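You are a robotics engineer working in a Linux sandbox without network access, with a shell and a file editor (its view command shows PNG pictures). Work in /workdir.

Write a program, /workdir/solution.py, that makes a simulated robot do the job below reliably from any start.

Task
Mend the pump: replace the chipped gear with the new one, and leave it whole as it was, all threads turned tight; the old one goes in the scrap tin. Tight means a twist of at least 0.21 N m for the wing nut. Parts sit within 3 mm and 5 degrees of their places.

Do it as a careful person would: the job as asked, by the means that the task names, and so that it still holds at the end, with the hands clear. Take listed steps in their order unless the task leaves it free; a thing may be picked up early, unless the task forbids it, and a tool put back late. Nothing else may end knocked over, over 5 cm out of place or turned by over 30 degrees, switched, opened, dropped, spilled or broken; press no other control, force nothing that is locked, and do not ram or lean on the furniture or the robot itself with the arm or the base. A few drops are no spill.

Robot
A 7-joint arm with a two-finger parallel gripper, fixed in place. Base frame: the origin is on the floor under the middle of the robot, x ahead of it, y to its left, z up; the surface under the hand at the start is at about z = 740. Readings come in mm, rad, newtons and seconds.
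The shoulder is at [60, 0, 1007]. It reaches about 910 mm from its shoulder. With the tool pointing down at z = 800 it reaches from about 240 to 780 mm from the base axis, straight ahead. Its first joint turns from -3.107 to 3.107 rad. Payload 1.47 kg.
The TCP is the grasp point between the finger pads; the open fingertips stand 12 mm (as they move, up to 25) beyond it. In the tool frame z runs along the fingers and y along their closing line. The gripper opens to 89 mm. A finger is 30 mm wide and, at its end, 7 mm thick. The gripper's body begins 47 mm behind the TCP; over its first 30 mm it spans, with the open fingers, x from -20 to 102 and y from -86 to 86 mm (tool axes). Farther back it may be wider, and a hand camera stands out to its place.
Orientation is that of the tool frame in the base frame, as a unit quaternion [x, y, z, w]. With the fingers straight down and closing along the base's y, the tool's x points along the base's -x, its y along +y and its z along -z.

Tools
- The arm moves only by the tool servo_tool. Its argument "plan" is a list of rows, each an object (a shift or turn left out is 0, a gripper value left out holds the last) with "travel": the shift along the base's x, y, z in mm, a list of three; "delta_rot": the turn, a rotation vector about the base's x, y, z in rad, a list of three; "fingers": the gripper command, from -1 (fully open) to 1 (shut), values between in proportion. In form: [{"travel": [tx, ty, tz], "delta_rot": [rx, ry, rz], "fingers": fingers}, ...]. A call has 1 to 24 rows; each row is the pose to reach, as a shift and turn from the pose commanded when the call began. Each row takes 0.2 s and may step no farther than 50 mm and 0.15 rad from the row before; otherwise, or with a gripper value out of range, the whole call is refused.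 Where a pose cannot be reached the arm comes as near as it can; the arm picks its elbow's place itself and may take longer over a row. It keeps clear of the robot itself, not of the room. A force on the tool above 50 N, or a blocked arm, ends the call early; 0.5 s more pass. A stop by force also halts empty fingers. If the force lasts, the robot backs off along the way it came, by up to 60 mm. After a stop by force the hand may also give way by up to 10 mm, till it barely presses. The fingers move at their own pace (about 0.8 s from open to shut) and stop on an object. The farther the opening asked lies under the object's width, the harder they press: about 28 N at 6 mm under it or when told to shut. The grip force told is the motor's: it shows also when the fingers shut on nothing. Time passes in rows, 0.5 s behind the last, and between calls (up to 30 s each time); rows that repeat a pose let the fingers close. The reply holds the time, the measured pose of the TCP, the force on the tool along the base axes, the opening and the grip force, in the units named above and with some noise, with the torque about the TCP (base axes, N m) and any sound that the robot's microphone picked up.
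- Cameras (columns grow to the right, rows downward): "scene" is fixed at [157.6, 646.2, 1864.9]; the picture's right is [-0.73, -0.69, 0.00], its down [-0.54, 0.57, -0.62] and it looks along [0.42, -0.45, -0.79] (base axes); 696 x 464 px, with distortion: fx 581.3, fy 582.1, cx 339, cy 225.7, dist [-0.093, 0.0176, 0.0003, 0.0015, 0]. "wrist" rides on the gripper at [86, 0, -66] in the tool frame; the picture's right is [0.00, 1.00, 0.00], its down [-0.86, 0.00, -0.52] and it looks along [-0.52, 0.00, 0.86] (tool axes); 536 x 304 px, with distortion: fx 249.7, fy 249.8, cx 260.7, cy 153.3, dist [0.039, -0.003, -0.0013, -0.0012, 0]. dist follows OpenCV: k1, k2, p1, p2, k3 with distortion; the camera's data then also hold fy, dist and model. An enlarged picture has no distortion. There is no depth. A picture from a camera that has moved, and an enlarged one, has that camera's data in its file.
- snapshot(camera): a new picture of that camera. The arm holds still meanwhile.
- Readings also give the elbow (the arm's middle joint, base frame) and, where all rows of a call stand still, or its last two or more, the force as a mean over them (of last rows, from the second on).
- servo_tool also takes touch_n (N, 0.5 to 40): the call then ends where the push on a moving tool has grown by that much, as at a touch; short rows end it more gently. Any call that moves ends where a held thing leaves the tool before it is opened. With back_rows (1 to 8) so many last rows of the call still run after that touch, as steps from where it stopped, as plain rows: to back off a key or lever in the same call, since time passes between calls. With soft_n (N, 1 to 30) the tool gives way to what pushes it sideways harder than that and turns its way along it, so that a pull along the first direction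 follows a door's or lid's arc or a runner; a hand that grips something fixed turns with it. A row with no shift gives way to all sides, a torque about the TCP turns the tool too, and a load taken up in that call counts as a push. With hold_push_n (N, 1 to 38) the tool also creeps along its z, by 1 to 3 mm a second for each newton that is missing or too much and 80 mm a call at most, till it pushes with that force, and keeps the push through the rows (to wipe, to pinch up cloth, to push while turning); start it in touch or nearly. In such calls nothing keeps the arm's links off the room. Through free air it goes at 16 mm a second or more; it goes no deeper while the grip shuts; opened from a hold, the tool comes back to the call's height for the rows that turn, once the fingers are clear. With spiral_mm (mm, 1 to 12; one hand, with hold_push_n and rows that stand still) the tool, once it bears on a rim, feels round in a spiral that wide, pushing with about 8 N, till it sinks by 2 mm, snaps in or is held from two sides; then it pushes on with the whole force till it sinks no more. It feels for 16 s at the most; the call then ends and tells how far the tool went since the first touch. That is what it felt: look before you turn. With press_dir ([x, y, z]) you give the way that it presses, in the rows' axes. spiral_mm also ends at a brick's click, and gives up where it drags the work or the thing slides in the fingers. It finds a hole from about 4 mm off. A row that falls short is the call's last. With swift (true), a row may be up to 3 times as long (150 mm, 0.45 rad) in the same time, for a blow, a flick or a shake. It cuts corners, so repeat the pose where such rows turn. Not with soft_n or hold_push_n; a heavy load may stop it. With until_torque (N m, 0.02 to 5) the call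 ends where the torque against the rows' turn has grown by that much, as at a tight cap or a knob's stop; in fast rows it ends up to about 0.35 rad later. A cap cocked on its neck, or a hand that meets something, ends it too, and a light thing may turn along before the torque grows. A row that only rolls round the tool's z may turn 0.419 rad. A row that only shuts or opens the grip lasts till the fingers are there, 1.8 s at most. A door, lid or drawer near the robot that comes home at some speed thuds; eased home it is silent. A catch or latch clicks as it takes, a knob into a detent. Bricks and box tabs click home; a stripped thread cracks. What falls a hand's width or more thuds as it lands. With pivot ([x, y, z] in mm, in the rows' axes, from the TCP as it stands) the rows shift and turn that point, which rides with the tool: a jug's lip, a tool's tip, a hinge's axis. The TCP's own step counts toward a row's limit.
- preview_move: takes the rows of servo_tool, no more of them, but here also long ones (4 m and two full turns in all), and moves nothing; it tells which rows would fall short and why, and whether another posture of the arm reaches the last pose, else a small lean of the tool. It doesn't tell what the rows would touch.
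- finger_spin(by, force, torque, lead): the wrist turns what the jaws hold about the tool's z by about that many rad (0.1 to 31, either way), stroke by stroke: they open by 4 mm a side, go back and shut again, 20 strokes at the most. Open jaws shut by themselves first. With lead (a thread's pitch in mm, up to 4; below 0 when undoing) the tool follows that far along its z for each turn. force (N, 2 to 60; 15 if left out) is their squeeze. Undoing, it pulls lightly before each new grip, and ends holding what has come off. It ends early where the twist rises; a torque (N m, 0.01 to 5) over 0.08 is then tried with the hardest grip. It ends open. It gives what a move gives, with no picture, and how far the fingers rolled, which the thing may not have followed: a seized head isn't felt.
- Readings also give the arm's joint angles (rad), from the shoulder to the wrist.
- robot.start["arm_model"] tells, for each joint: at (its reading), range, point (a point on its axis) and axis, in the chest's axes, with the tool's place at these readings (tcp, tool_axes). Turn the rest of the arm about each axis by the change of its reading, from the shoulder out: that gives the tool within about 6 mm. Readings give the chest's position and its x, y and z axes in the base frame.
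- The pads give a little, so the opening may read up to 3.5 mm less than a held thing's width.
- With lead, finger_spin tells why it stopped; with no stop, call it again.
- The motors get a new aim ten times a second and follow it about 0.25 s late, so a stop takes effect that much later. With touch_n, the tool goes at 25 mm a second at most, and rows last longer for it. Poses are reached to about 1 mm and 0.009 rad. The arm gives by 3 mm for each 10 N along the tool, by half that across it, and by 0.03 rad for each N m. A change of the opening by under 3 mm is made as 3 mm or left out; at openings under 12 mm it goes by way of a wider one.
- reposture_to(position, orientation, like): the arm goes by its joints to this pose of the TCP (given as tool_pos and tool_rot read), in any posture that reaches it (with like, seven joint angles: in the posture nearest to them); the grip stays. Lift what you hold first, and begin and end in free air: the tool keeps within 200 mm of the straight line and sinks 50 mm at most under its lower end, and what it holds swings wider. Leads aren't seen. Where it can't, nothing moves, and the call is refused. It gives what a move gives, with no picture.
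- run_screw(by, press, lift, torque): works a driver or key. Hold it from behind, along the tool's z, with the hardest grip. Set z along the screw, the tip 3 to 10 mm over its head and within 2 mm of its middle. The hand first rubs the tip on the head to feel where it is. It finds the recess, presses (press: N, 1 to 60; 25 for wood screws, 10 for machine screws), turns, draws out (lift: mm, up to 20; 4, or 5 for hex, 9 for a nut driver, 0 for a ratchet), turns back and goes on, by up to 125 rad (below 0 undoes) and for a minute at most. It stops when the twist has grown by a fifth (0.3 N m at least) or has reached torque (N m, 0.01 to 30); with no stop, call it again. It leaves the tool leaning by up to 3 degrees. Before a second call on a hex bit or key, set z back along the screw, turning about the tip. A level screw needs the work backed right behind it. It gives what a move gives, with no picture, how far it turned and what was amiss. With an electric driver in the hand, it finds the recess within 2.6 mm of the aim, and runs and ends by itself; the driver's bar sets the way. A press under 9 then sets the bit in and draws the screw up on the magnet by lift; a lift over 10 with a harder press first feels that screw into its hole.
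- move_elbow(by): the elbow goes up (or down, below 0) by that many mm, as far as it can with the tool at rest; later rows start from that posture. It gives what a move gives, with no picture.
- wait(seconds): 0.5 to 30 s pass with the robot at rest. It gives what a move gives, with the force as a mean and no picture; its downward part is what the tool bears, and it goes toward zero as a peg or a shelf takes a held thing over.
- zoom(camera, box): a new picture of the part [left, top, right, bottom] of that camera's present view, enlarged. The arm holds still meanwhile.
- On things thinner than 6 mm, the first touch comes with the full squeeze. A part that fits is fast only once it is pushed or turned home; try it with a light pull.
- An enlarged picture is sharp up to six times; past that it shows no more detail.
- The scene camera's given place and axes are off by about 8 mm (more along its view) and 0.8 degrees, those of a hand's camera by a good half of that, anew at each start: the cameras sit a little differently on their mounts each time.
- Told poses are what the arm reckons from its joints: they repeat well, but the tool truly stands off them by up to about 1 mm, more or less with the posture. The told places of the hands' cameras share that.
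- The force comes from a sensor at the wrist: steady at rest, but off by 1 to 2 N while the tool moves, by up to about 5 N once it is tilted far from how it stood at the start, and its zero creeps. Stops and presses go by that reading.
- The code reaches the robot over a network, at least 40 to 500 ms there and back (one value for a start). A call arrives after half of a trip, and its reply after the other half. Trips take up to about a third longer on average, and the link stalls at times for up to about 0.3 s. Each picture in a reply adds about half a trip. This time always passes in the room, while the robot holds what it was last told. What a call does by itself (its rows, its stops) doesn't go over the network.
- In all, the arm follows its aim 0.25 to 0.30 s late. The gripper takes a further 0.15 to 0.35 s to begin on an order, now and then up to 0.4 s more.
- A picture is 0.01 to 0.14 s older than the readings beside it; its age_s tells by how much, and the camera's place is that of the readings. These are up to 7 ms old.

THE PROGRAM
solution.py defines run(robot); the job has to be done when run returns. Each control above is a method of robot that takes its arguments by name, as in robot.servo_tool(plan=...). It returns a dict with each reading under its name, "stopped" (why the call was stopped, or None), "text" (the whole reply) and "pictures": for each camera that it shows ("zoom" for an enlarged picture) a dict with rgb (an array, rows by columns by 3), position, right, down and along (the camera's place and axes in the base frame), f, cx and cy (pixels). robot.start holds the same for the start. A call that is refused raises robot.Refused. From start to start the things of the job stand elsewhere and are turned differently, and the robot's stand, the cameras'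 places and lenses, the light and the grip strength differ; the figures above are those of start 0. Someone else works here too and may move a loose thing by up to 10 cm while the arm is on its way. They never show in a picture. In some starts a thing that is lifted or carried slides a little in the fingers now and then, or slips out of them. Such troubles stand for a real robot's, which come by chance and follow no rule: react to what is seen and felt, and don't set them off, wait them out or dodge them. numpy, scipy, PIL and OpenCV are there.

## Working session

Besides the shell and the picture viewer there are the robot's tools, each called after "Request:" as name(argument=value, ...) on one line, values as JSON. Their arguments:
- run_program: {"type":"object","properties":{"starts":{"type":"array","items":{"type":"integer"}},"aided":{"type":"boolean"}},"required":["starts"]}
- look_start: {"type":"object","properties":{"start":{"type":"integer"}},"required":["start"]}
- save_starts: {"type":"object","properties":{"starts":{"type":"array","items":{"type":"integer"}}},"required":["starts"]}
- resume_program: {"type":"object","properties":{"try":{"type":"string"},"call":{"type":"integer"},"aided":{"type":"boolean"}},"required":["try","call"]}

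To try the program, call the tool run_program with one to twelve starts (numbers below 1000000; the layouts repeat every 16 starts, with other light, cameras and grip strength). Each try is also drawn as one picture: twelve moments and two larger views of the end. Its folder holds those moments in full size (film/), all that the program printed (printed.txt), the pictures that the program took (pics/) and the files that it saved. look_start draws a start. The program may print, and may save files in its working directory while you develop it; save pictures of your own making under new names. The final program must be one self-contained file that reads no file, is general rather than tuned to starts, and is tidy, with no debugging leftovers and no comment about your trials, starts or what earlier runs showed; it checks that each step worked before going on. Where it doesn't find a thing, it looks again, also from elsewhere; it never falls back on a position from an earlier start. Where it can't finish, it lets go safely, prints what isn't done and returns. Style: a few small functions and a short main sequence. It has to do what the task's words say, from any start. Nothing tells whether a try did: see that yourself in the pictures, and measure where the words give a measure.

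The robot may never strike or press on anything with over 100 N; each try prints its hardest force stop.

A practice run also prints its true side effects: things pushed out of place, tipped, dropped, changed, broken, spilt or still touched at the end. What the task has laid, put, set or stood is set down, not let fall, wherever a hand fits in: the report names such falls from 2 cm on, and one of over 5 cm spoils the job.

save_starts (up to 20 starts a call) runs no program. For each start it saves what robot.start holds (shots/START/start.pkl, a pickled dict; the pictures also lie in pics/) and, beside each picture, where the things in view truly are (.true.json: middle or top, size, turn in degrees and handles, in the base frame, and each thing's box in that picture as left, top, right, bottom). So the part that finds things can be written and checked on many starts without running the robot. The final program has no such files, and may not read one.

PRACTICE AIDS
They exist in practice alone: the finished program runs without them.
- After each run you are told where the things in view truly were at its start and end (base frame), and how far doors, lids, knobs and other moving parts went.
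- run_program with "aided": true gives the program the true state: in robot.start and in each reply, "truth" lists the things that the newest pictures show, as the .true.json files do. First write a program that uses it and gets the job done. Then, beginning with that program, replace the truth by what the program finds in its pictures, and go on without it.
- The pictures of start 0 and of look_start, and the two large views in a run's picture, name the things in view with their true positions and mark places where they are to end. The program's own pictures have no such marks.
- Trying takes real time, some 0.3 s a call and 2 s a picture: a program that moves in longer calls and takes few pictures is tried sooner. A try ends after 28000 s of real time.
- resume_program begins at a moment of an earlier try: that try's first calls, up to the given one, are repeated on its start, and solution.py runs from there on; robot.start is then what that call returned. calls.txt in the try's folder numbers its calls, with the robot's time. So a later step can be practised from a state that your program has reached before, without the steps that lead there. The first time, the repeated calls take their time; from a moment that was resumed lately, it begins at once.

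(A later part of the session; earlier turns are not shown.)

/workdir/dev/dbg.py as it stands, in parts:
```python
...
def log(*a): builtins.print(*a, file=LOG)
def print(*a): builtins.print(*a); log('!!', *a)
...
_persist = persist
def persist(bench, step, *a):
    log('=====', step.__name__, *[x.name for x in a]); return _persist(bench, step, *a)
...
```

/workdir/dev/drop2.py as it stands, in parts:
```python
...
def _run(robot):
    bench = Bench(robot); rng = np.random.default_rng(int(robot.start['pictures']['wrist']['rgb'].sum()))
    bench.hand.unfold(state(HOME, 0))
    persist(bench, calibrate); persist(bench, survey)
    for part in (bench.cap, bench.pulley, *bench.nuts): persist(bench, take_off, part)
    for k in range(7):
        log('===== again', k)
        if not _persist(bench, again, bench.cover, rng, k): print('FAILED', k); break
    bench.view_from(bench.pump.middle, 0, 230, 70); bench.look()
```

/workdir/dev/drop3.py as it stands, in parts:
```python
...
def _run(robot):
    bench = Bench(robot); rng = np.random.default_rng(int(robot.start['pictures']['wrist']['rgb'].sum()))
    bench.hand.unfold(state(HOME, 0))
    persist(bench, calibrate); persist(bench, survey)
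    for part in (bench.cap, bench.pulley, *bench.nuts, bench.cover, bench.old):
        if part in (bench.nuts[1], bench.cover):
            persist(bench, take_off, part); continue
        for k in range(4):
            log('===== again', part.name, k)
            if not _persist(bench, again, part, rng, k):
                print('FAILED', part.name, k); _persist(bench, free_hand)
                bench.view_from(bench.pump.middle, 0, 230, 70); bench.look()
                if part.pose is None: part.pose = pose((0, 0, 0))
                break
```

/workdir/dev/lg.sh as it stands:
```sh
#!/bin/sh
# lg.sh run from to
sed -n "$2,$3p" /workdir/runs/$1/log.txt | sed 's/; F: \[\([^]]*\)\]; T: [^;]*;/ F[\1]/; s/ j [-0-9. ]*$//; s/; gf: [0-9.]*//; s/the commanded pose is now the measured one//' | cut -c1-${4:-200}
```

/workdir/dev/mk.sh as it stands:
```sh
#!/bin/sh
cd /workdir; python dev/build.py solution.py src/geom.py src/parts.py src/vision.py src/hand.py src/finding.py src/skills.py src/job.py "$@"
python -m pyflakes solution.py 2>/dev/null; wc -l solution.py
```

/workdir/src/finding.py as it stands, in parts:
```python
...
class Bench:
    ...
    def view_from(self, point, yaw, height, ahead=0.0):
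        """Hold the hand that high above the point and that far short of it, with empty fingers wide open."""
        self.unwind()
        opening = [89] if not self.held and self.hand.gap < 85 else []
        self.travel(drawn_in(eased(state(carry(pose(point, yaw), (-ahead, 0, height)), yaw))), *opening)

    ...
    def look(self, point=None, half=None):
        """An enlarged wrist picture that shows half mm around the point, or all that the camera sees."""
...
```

```bash
cd /workdir; grep -nE '=====|TOSS|GRIP|BUMP|!!|INHAND' runs/026_start105/log.txt | sed -n '/wing nut 0/,/take_off/p' | cut -c1-200; n=$(grep -n 'passed its limit' runs/026_start105/log.txt | head -1 | cut -d: -f1); dev/lg.sh 026_start105 $((n-75)) $((n+6)) 200
```

```text
715:===== again wing nut 0
724:    GRIP proper w 3.2 tip [ 0. -0. 13.] line [-0. -1.  0.] lean 0 0.0s
774:    INHAND [-0.7  0.2 36. ] pitch 0.0 wing nut at [584.3 181.  862.9] yaw 119.2 tilt 0.3 | err [ 0.3  0.  -1.1] yaw -61.0 tilt 0
777:TOSS wing nut [2. 4.]
779:===== again wing nut 1
809:    GRIP proper w 28.5 tip [ 2. -6. 19.] line [-0.9 -0.3 -0. ] lean 0 0.0s
822:    INHAND [-19.2  -0.1  18.2] pitch 90.6 wing nut at [588.4 273.2 791.8] yaw 162.5 tilt 90.6 | err [-0.6 -0.8 -0.2] yaw 1.0 tilt 90
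835:    GRIP proper w 3.2 tip [ 0.  0. 11.] line [ 0. -1.  0.] lean 0 0.0s
848:    INHAND [-0.1  0.3 37.1] pitch 0.0 wing nut at [429.8  49.5 781.5] yaw 163.2 tilt 0.4 | err [-1.2  0.5 -0.5] yaw -17.0 tilt 1
850:TOSS wing nut [-16.   6.]
852:===== again wing nut 2
879:    GRIP rough w 26.4 tip [-10.  -1.   3.] line [ 0.6 -0.2 -0.7] lean 0 0.6s
890:!! Setback: the fingers missed the wing nut.
901:    GRIP rough w 19.2 tip [-0. -2.  8.] line [-0.  -0.2  1. ] lean 17 0.7s
913:    BUMP [array([-1., 27., 43.])]
914:!! Setback: something is in the way at the wing nut.
928:    GRIP rough w 15.4 tip [2. 1. 6.] line [-0.6  0.2  0.7] lean 17 1.6s
939:!! Setback: the arm stopped: stopped in row 1: the held thing left the tool; the commanded pose is now the measured one.
950:    GRIP rough w 15.1 tip [2. 2. 6.] line [ 0.6 -0.2 -0.7] lean 34 2.2s
962:!! Setback: the fingers missed the wing nut.
975:    GRIP rough w 25.8 tip [ 2.  1. 11.] line [-0.6  0.3 -0.7] lean 0 0.7s
986:!! Setback: the arm stopped: stopped in row 1: the force on the tool passed its limit at 50 N (the readings are from after the stop); the commanded pose is now the measured one.
997:    GRIP rough w 18.2 tip [ 2. -5.  9.] line [-0.  0. -1.] lean 0 0.6s
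1010:    INHAND [-0.2  8.6 20.9] pitch -42.9 wing nut at [558.2 231.2 790.1] yaw -109.4 tilt 89.4 | err [-0.8 -0.8 -0.9] yaw 89.0 tilt 90
1021:    GRIP proper w 28.5 tip [ 2. -6. 19.] line [-0.9 -0.3  0. ] lean 0 0.0s
1034:    INHAND [-19.    0.2  18.4] pitch 90.6 wing nut at [408.8 -16.3 780. ] yaw -166.9 tilt 90.5 | err [-0.2 -0.3 -0. ] yaw 32.0 tilt 90
1040:!! Setback: the wing nut slipped out of the fingers.
1065:    GRIP proper w 3.2 tip [ 0. -0. 11.] line [0. 1. 0.] lean 0 0.0s
1079:    INHAND [ 0.2  0.5 37.1] pitch 0.0 wing nut at [408.4   0.8 780.8] yaw 107.1 tilt 0.2 | err [-0.6 -0.2 -1.2] yaw 107.0 tilt 0
1082:TOSS wing nut [46. 12.]
1084:===== again wing nut 3
1135:    GRIP proper w 3.2 tip [ 7. -0. 19.] line [-0. -1. -0.] lean 29 0.1s
1148:    INHAND [-14.9   0.   38. ] pitch 28.7 wing nut at [630.1 192.4 804.8] yaw 135.8 tilt 0.1 | err [ 0.1 -0.6 -1.2] yaw -45.0 tilt 0
1159:    GRIP proper w 3.2 tip [ 0.  0. 11.] line [-0. -1.  0.] lean 0 0.0s
1172:    INHAND [ 0.1  0.3 35.8] pitch 0.0 wing nut at [428.6  54.  782.6] yaw 89.7 tilt 0.2 | err [-0.4  1.  -0.4] yaw -90.0 tilt 1
1179:===== take_off wing nut
#559   1007.4; p: [553.6, 229.4, 786.7] F[-1.8, 0.0, 6.4] gap: 35.5 yaw -240 lean 17
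    OFF 3.0 [0.5 0.5 2.9]
#560   1008.3; p: [550.2, 233.2, 803.0] F[-0.3, -0.5, 0.3] gap: 35.5 yaw -240 lean 17
    BUMP [array([-1., 27., 43.])]
!! Setback: something is in the way at the wing nut.
#561   1010.6; p: [545.2, 243.6, 840.9] F[-0.7, -0.4, 0.6] gap: 51.7 yaw -240 lean 17
#562   1013.7; p: [430.8, 129.0, 1049.9] F[0.3, 0.0, 0.2] gap: 51.7 yaw -240 lean 0
#563 reposture_to  1015.5; p: [430.1, 129.9, 1050.1] F[-0.2, -0.2, 0.0] gap: 51.7 yaw -240 lean 0
#564   1018.9; p: [583.5, 129.8, 906.5] F[0.0, -0.5, 0.2] gap: 88.7 yaw -308 lean 0
#565 zoom d205
    REFINE1f 0.49 pump at [584.1 129.4 783.6] yaw 90.3 tilt 0.0 | err [-0.9 -0.6 -0.4] yaw -90.0 tilt 0
    PUMP pump at [584.1 129.4 783.6] yaw 90.3 tilt 0.0 | err [-0.9 -0.6 -0.4] yaw -90.0 tilt 0 [ 5.6  2.4 -7.3] gear 0.0
#566   1024.6; p: [565.1, 192.5, 908.7] F[-0.1, -0.3, 0.3] gap: 88.7 yaw -485 lean 0
#567   1027.6; p: [556.4, 222.3, 909.7] F[-0.2, -0.5, 0.5] gap: 88.7 yaw -38 lean 0
#568 zoom d206
    REFINE1 0.52 wing nut at [556.9 222.1 758.9] yaw -35.1 tilt 83.4 | err [-0.1  0.1 -1.1] yaw 122.0 tilt 82
    RECOG 0.49 wing nut [557. 222. 751.] [(0.49, 83), (0.42, 88), (0.39, 110), (0.28, 86)] 0.9s wing nut at [556.6 222.4 760.1] yaw -37.9 tilt 83.6 | err [-0.4  0.4  0.1] yaw 122.0 tilt 82
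    REFINE1 0.05 wing nut at [551.  217.6 757.2] yaw -95.5 tilt 94.9 | err [-6.  -4.4 -2.8] yaw 122.0 tilt 82
    GRIP rough w 15.4 tip [2. 1. 6.] line [-0.6  0.2  0.7] lean 17 1.6s
#569   1035.6; p: [565.2, 241.2, 896.5] F[0.2, -0.1, 0.0] gap: 88.7 yaw 139 lean 0
#570   1040.3; p: [567.2, 248.5, 850.5] F[-0.4, 0.1, 0.9] gap: 31.5 yaw -284 lean 17
#571   1041.1; p: [565.4, 239.0, 817.9] F[-0.4, 0.3, 1.2] gap: 31.5 yaw -284 lean 17
#572 zoom d207
    REFINE2 0.52 wing nut at [556.8 222.2 758.7] yaw -35.6 tilt 82.8 | err [-0.2  0.2 -1.3] yaw 122.0 tilt 82
    RECOG 0.60 wing nut [557. 222. 751.] [(0.6, 82), (0.6, 82), (0.27, 86), (0.25, 118)] 0.8s wing nut at [557.  222.6 757. ] yaw -36.2 tilt 82.3 | err [-0.   0.6 -3. ] yaw 122.0 tilt 82
    REFINE1 0.08 wing nut at [550.4 218.3 759.9] yaw -90.3 tilt 99.6 | err [-6.6 -3.7 -0.1] yaw 122.0 tilt 82
#573   1043.2; p: [563.9, 235.7, 807.7] F[-0.7, 0.3, 1.0] gap: 31.5 yaw -284 lean 17
#574  {'touch_n': 5} 1045.0; p: [561.9, 229.5, 785.5] F[-1.8, 1.1, 2.3] gap: 31.5 yaw -284 lean 17
#575   1046.8; p: [562.8, 231.4, 788.7] F[-0.3, 1.1, 2.2] gap: 0.0; stopped in row 1: the held thing left the tool;  yaw -284 lean 17
!! Setback: the arm stopped: stopped in row 1: the held thing left the tool; .
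#576   1048.5; p: [565.4, 242.5, 826.5] F[-1.0, 0.4, 0.9] gap: 16.0 yaw -284 lean 17
#577   1054.4; p: [584.1, 129.7, 906.7] F[-0.1, 0.2, -0.3] gap: 88.7 yaw -180 lean 0
#578 zoom d208
    REFINE1f 0.51 pump at [584.4 130.  783.6] yaw 90.2 tilt 0.0 | err [-0.6 -0.  -0.4] yaw -90.0 tilt 0
    PUMP pump at [584.4 130.  783.6] yaw 90.2 tilt 0.0 | err [-0.6 -0.  -0.4] yaw -90.0 tilt 0 [ 5.6  2.4 -7.3] gear 0.0
#579   1057.9; p: [556.8, 221.7, 908.5] F[-0.2, -0.3, 0.2] gap: 88.7 yaw -270 lean 0
#580 zoom d209
    REFINE1 0.60 wing nut at [555.9 223.1 756.7] yaw -52.4 tilt 83.5 | err [-0.1  1.1 -2.3] yaw 106.0 tilt 83
    RECOG 0.60 wing nut [557. 222. 751.] [(0.6, 83), (0.44, 112), (0.28, 173), (0.25, 92)] 0.8s wing nut at [555.9 223.1 756.7] yaw -52.4 tilt 83.7 | err [-0.1  1.1 -2.3] yaw 106.0 tilt 83
    REFINE1 0.07 wing nut at [547.1 220.6 757. ] yaw -93.3 tilt 94.7 | err [-8.9 -1.4 -2. ] yaw 106.0 tilt 83
    GRIP rough w 15.1 tip [2. 2. 6.] line [ 0.6 -0.2 -0.7] lean 34 2.2s
#581   1066.9; p: [567.6, 261.1, 891.3] F[-0.5, 0.7, 2.1] gap: 88.7 yaw -119 lean 34
#582   1069.4; p: [576.6, 264.8, 836.6] F[-0.5, 1.0, 1.9] gap: 31.5 yaw -119 lean 35
#583   1070.2; p: [576.4, 253.0, 809.3] F[-0.5, 1.1, 2.2] gap: 31.5 yaw -119 lean 34
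#584 zoom d210
    REFINE2 0.59 wing nut at [556.2 222.3 758.8] yaw -50.8 tilt 83.4 | err [ 0.2  0.3 -0.2] yaw 106.0 tilt 83
    RECOG 0.63 wing nut [556. 223. 749.] [(0.63, 83), (0.31, 49), (0.26, 90), (0.22, 45)] 0.9s wing nut at [556.  222.1 758.8] yaw -48.4 tilt 83.3 | err [ 0.   0.1 -0.2] yaw 106.0 tilt 83
    REFINE1 0.15 wing nut at [547.9 222.2 760.5] yaw -106.8 tilt 95.7 | err [-8.1  0.2  1.5] yaw 106.0 tilt 83
#585   1072.4; p: [573.4, 246.9, 802.2] F[-0.4, 1.2, 2.0] gap: 31.5 yaw -119 lean 34
#586  {'touch_n': 5} 1074.2; p: [566.8, 235.4, 781.9] F[0.1, 1.7, 2.6] gap: 31.5 yaw -119 lean 34
#587   1075.7; p: [568.1, 236.2, 785.2] F[0.8, 2.8, 6.7] gap: 0.0 yaw -119 lean 34
    OFF 3.6 [1.3 1.4 3. ]
!! Setback: the fingers missed the wing nut.
#588   1077.8; p: [577.5, 254.7, 814.3] F[-0.4, 1.2, 1.9] gap: 16.0 yaw -119 lean 34
#589   1084.3; p: [584.7, 130.1, 906.1] F[0.0, 0.0, 0.1] gap: 88.7 yaw -3 lean 0
#590 zoom d211
    REFINE1f 0.49 pump at [583.9 129.9 783.6] yaw 90.3 tilt 0.0 | err [-1.1 -0.1 -0.4] yaw -90.0 tilt 0
    PUMP pump at [583.9 129.9 783.6] yaw 90.3 tilt 0.0 | err [-1.1 -0.1 -0.4] yaw -90.0 tilt 0 [ 5.6  2.4 -7.3] gear 0.0
#591   1086.6; p: [430.2, 130.1, 1049.6] F[0.0, -0.3, -0.3] gap: 88.7 yaw -3 lean 0
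#592 reposture_to  1088.9; p: [429.9, 130.0, 1050.1] F[0.2, -0.2, 0.2] gap: 88.7 yaw -3 lean 0
#593   1092.1; p: [556.4, 222.2, 908.5] F[-0.3, 0.0, 0.0] gap: 88.7 yaw -90 lean 0
#594 zoom d212
    REFINE1 0.57 wing nut at [552.7 224.4 762.6] yaw -64.2 tilt 88.8 | err [0.7 1.4 3.6] yaw 92.0 tilt 84
    RECOG 0.57 wing nut [556. 222. 751.] [(0.57, 88), (0.57, 84), (0.55, 85), (0.32, 86)] 0.8s wing nut at [552.3 223.3 759.3] yaw -71.8 tilt 84.6 | err [0.3 0.3 0.3] yaw 92.0 tilt 84
    REFINE1 0.13 wing nut at [544.1 223.7 760.8] yaw -114.0 tilt 93.5 | err [-7.9  0.7  1.8] yaw 92.0 tilt 84
    GRIP rough w 25.8 tip [ 2.  1. 11.] line [-0.6  0.3 -0.7] lean 0 0.7s
#595   1097.4; p: [551.0, 223.0, 858.6] F[0.2, -0.3, 0.1] gap: 42.0 yaw -43 lean 0
#596   1098.3; p: [550.8, 222.9, 823.8] F[-0.3, 0.1, 0.3] gap: 42.0 yaw -44 lean 0
#597 zoom d213
    REFINE2 0.56 wing nut at [552.2 223.5 759.6] yaw -65.7 tilt 84.9 | err [0.2 0.5 0.6] yaw 92.0 tilt 84
    RECOG 0.62 wing nut [553. 224. 755.] [(0.62, 85), (0.62, 85), (0.34, 113), (0.22, 0)] 0.9s wing nut at [552.  223.7 760.1] yaw -65.7 tilt 85.2 | err [0.  0.7 1.1] yaw 92.0 tilt 84
    REFINE1 0.08 wing nut at [542.8 224.5 763.8] yaw -112.4 tilt 98.9 | err [-9.2  1.5  4.8] yaw 92.0 tilt 84
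#598   1100.4; p: [550.3, 222.0, 811.0] F[0.0, -0.4, 0.1] gap: 42.0 yaw -43 lean 0
#599  {'touch_n': 5} 1102.2; p: [551.2, 222.0, 788.0] F[1.2, -0.5, 2.8] gap: 42.0 yaw -43 lean 0
    OFF 1.6 [0.4 0.  1.5]
#600   1103.7; p: [549.8, 221.6, 788.0] F[-0.2, 0.4, 1.5] gap: 0.0; stops so far: 1, the hardest at 50 N; stopped in row 1: the force on the tool passed its limit at 50 N (the readings are from after 
!! Setback: the arm stopped: stopped in row 1: the force on the tool passed its limit at 50 N (the readings are from after the stop); .
#601   1105.7; p: [549.5, 221.0, 828.1] F[-0.1, -0.1, 0.1] gap: 16.0; stops so far: 1, the hardest at 50 N yaw -43 lean 0
#602   1108.7; p: [583.9, 129.5, 907.3] F[-0.2, 0.4, 0.1] gap: 88.7; stops so far: 1, the hardest at 50 N yaw -51 lean 0
#603 zoom d214
    REFINE1f 0.48 pump at [583.8 129.9 783.6] yaw 90.3 tilt 0.0 | err [-1.2 -0.1 -0.4] yaw -90.0 tilt 0
    PUMP pump at [583.8 129.9 783.6] yaw 90.3 tilt 0.0 | err [-1.2 -0.1 -0.4] yaw -90.0 tilt 0 [ 5.6  2.4 -7.3] gear 0.0
```

```bash
cd /workdir/dev; export PYTHONDONTWRITEBYTECODE=1; python - <<'E'
s=open('drop3.py').read()
s=s[:s.index("    for part in (bench.cap, bench.pulley, *bench.nuts, bench.cover, bench.old):")]+'''    for part in (bench.cap, bench.pulley, *bench.nuts): persist(bench, take_off, part)
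    for part in (bench.cover, bench.old, bench.new):
        for k in range(4):
            log('===== again', part.name, k)
            if not (_persist(bench, scrap, part) if k == 3 and part is bench.old else _persist(bench, again, part, rng, k)):
                print('FAILED', part.name, k); _persist(bench, free_hand)
                bench.view_from(bench.pump.middle, 0, 230, 70); bench.look()
                return
    bench.view_from(bench.pump.middle, 0, 230, 70); bench.look()
'''
open('drop2.py','w').write(s)
E
cd ..; dev/mk.sh dev/dbg.py dev/drop2.py
```

```text
1495 solution.py
```

Request:
run_program(starts=[104,105,106,107,108,109], aided=true)

```text
start 104: the program ran to its end; ended at 998 s after 418 calls; force stops 0; side effects: gp body was pushed out of place; picture: runs/027_start104/film.png
truly, at the start (base frame, mm): new gear middle [539.0, 5.0, 774.0], turned 38.0 degrees; pump cover middle [635.0, 280.0, 804.0], turned -90.0 degrees; belt pulley middle [635.0, 298.0, 828.0], turned -90.0 degrees; wing nut middle [635.0, 332.0, 813.0], turned -90.0 degrees; wing nut middle [635.0, 228.0, 813.0], turned -90.0 degrees; yellow shaft cap middle [635.0, 298.0, 851.0], turned -90.0 degrees; tin top [740.0, 30.0, 756.0], turned -90.0 degrees; pump body middle [635.0, 280.0, 784.0], turned -90.0 degrees
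truly, at the end (base frame, mm): drive gear middle [424.0, -133.0, 797.0], turned 94.0 degrees; new gear middle [539.0, 5.0, 774.0], turned 38.0 degrees; pump cover middle [712.0, 280.0, 762.0], turned 92.0 degrees; belt pulley middle [441.0, 155.0, 754.0], turned -90.0 degrees; wing nut middle [551.0, 125.0, 761.0], turned -89.0 degrees; yellow shaft cap middle [480.0, 305.0, 748.0], turned -90.0 degrees; chipped gear middle [423.0, -97.0, 776.0], turned 110.0 degrees; tin top [740.0, 30.0, 756.0], turned -90.0 degrees; pump body middle [423.0, -115.0, 772.0], turned 92.0 degrees; khaki work shorts middle [429.0, -444.0, 775.0], its own corners (two of the hem, then the upper outer ends) [[415.0, -492.0, 741.0], [536.0, -484.0, 741.0], [546.0, -376.0, 744.0], [397.0, -352.0, 743.0]], the middle of its top edge [501.0, -422.0, 741.0], 17% lying open
Setback: the cover has moved.
Setback: the cover slipped out of the fingers.
Setback: the cover slipped out of the fingers.
Setback: the cover has moved.
Setback: the fingers missed the cover.
Setback: the cover has moved.
Setback: the arm stopped: stopped in row 1: the held thing left the tool; the commanded pose is now the measured one.
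Setback: the cover slipped out of the fingers.
FAILED cover 1

start 105: the program ran to its end; ended at 800 s after 384 calls; force stops 0; side effects: none; picture: runs/027_start105/film.png
truly, at the start (base frame, mm): new gear middle [511.0, -129.0, 774.0], turned -90.0 degrees; pump cover middle [585.0, 130.0, 804.0], turned -90.0 degrees; belt pulley middle [585.0, 148.0, 828.0], turned -90.0 degrees; wing nut middle [585.0, 182.0, 813.0], turned -90.0 degrees; wing nut middle [585.0, 78.0, 813.0], turned -90.0 degrees; yellow shaft cap middle [585.0, 148.0, 851.0], turned -90.0 degrees; tin top [690.0, -120.0, 756.0], turned -90.0 degrees; pump body middle [585.0, 130.0, 784.0], turned -90.0 degrees; pump parts board middle [625.0, 130.0, 751.0], turned -90.0 degrees
truly, at the end (base frame, mm): drive gear middle [578.0, 151.0, 809.0], turned -92.0 degrees; new gear middle [511.0, -129.0, 774.0], turned -90.0 degrees; pump cover middle [496.0, 123.0, 762.0], turned 86.0 degrees; belt pulley middle [409.0, 164.0, 754.0], turned -90.0 degrees; wing nut middle [429.0, 44.0, 749.0], turned -90.0 degrees; wing nut middle [500.0, -26.0, 761.0], turned 90.0 degrees; yellow shaft cap middle [530.0, 294.0, 760.0], turned -90.0 degrees; chipped gear middle [576.0, 115.0, 788.0], turned -75.0 degrees; tin top [690.0, -120.0, 756.0], turned -90.0 degrees; pump body middle [577.0, 133.0, 784.0], turned -92.0 degrees; pump parts board middle [625.0, 130.0, 751.0], turned -90.0 degrees; scrap tin middle [690.0, -120.0, 767.0], turned -90.0 degrees; gear pump leaflet middle [895.0, 130.0, 873.0], turned -90.0 degrees
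Setback: the cover slipped out of the fingers.
Setback: the cover is stuck.
Setback: the cover slipped out of the fingers.
Setback: the cover is stuck.
Setback: the cover slipped out of the fingers.
Setback: the cover slipped out of the fingers.
Setback: the cover slipped out of the fingers.
Setback: the cover slipped out of the fingers.
FAILED cover 1

start 106: the program ran to its end; ended at 746 s after 367 calls; force stops 1, the hardest at 50 N; side effects: none; picture: runs/027_start106/film.png
truly, at the start (base frame, mm): new gear middle [550.0, -71.0, 774.0], turned -21.0 degrees; pump cover middle [585.0, 180.0, 804.0], turned -90.0 degrees; belt pulley middle [585.0, 198.0, 828.0], turned -90.0 degrees; wing nut middle [585.0, 232.0, 813.0], turned -90.0 degrees; wing nut middle [585.0, 128.0, 813.0], turned -90.0 degrees; yellow shaft cap middle [585.0, 198.0, 851.0], turned -90.0 degrees; tin top [690.0, -70.0, 756.0], turned -90.0 degrees
truly, at the end (base frame, mm): drive gear middle [583.0, 198.0, 809.0], turned -89.0 degrees; new gear middle [550.0, -70.0, 774.0], turned -21.0 degrees; pump cover middle [665.0, 202.0, 769.0], turned 114.0 degrees; belt pulley middle [404.0, 133.0, 754.0], turned -90.0 degrees; wing nut middle [493.0, 32.0, 761.0], turned -90.0 degrees; wing nut middle [424.0, 242.0, 749.0], turned 90.0 degrees; yellow shaft cap middle [524.0, 353.0, 760.0], turned -90.0 degrees; chipped gear middle [583.0, 163.0, 788.0], turned -71.0 degrees; tin top [690.0, -69.0, 756.0], turned -90.0 degrees; pump body middle [583.0, 181.0, 784.0], turned -89.0 degrees; pump parts board middle [625.0, 181.0, 751.0], turned -90.0 degrees; scrap tin middle [690.0, -69.0, 767.0], turned -90.0 degrees; gear pump leaflet middle [895.0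, 180.0, 873.0], turned -90.0 degrees
Setback: the cover has moved.
Setback: the cover is stuck.
Setback: the cover is stuck.
Setback: the cover has moved.
Setback: the cover has moved.
Setback: the cover slipped out of the fingers.
Setback: the cover slipped out of the fingers.
Setback: the cover has moved.
Setback: the cover is stuck.
FAILED cover 2

start 107: the program ran to its end; ended at 702 s after 327 calls; force stops 0; side effects: none; picture: runs/027_start107/film.png
truly, at the start (base frame, mm): new gear middle [516.0, 150.0, 774.0], turned -112.0 degrees; pump cover middle [585.0, 280.0, 804.0], turned -90.0 degrees; belt pulley middle [585.0, 298.0, 828.0], turned -90.0 degrees; wing nut middle [585.0, 332.0, 813.0], turned -90.0 degrees; wing nut middle [585.0, 228.0, 813.0], turned -90.0 degrees; yellow shaft cap middle [585.0, 298.0, 851.0], turned -90.0 degrees; tin top [575.0, -1.0, 756.0], turned -1.0 degrees; scrap tin middle [575.0, -1.0, 767.0], turned -1.0 degrees; pump body middle [585.0, 280.0, 784.0], turned -90.0 degrees; pump parts board middle [625.0, 280.0, 751.0], turned -90.0 degrees
truly, at the end (base frame, mm): drive gear middle [590.0, 303.0, 809.0], turned -87.0 degrees; new gear middle [516.0, 151.0, 774.0], turned -112.0 degrees; pump cover middle [668.0, 294.0, 763.0], turned 109.0 degrees; belt pulley middle [413.0, 320.0, 754.0], turned -90.0 degrees; wing nut middle [684.0, 130.0, 761.0], turned -90.0 degrees; wing nut middle [423.0, 200.0, 749.0], turned 90.0 degrees; yellow shaft cap middle [513.0, 441.0, 760.0], turned -90.0 degrees; chipped gear middle [591.0, 268.0, 788.0], turned -69.0 degrees; tin top [575.0, 0.0, 756.0], turned -1.0 degrees; pump body middle [590.0, 286.0, 784.0], turned -87.0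 degrees; pump parts board middle [625.0, 281.0, 751.0], turned -90.0 degrees; scrap tin middle [575.0, 0.0, 767.0], turned -1.0 degrees; gear pump leaflet middle [898.0, 274.0, 873.0], turned -89.0 degrees
Setback: the cover slipped out of the fingers.
Setback: the cover is stuck.
Setback: the cover has moved.
Setback: the cover slipped out of the fingers.
Setback: the cover slipped out of the fingers.
Setback: the cover has moved.
Setback: the fingers missed the cover.
Setback: the cover has moved.
FAILED cover 1

start 108: the program ran to its end; ended at 770 s after 345 calls; force stops 0; side effects: none; picture: runs/027_start108/film.png
truly, at the start (base frame, mm): new gear middle [590.0, 76.0, 774.0], turned -158.0 degrees; pump cover middle [635.0, 330.0, 804.0], turned -90.0 degrees; belt pulley middle [635.0, 348.0, 828.0], turned -90.0 degrees; wing nut middle [635.0, 382.0, 813.0], turned -90.0 degrees; wing nut middle [635.0, 278.0, 813.0], turned -90.0 degrees; yellow shaft cap middle [635.0, 348.0, 851.0], turned -90.0 degrees; tin top [740.0, 80.0, 756.0], turned -90.0 degrees
truly, at the end (base frame, mm): drive gear middle [626.0, 349.0, 809.0], turned -79.0 degrees; new gear middle [590.0, 76.0, 774.0], turned -158.0 degrees; pump cover middle [551.0, 325.0, 763.0], turned 79.0 degrees; belt pulley middle [455.0, 216.0, 754.0], turned -90.0 degrees; wing nut middle [476.0, 446.0, 749.0], turned -90.0 degrees; wing nut middle [554.0, 185.0, 761.0], turned 90.0 degrees; yellow shaft cap middle [475.0, 346.0, 748.0], turned -90.0 degrees; chipped gear middle [632.0, 314.0, 788.0], turned -60.0 degrees; tin top [740.0, 80.0, 756.0], turned -90.0 degrees; pump body middle [629.0, 331.0, 784.0], turned -79.0 degrees; pump parts board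 middle [675.0, 330.0, 751.0], turned -90.0 degrees; scrap tin middle [740.0, 80.0, 767.0], turned -90.0 degrees; gear pump leaflet middle [945.0, 330.0, 873.0], turned -90.0 degrees
Setback: the cover slipped out of the fingers.
Setback: the cover slipped out of the fingers.
Setback: the cover has moved.
Setback: the cover has moved.
Setback: the cover has moved.
Setback: the cover is stuck.
Setback: the cover slipped out of the fingers.
Setback: the cover has moved.
FAILED cover 1

start 109: the program ran to its end; ended at 1221 s after 578 calls; force stops 0; side effects: none; picture: runs/027_start109/film.png
truly, at the start (base frame, mm): new gear middle [658.0, -43.0, 774.0], turned -100.0 degrees; pump cover middle [735.0, 130.0, 804.0], turned -90.0 degrees; belt pulley middle [735.0, 148.0, 828.0], turned -90.0 degrees; wing nut middle [735.0, 182.0, 813.0], turned -90.0 degrees; wing nut middle [735.0, 78.0, 813.0], turned -90.0 degrees; yellow shaft cap middle [735.0, 148.0, 851.0], turned -90.0 degrees; tin top [840.0, -120.0, 756.0], turned -90.0 degrees
truly, at the end (base frame, mm): drive gear middle [731.0, 146.0, 809.0], turned -93.0 degrees; new gear middle [658.0, -43.0, 774.0], turned -100.0 degrees; pump cover middle [391.0, -106.0, 769.0], turned 170.0 degrees; belt pulley middle [557.0, 52.0, 754.0], turned -90.0 degrees; wing nut middle [678.0, -147.0, 761.0], turned 90.0 degrees; yellow shaft cap middle [568.0, 162.0, 748.0], turned -90.0 degrees; chipped gear middle [729.0, 111.0, 788.0], turned -75.0 degrees; tin top [840.0, -119.0, 756.0], turned -90.0 degrees; pump body middle [730.0, 129.0, 784.0], turned -93.0 degrees; pump parts board middle [775.0, 130.0, 751.0], turned -90.0 degrees; scrap tin middle [840.0, -119.0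, 767.0], turned -90.0 degrees; gear pump leaflet middle [1049.0, 65.0, 873.0], turned -90.0 degrees
Setback: the cover slipped out of the fingers.
Setback: the cover slipped out of the fingers.
Setback: something is in the way at the cover.
Setback: the cover has moved.
Setback: the cover has moved.
Setback: the cover has moved.
Setback: the arm stopped: stopped in row 1: the held thing left the tool; the commanded pose is now the measured one.
Setback: something is in the way at the cover.
Setback: the arm stopped: stopped in row 1: the held thing left the tool; the commanded pose is now the measured one.
Setback: the cover has moved.
Setback: the cover slipped out of the fingers.
Setback: the cover has moved.
Setback: the cover has moved.
FAILED cover 3
```

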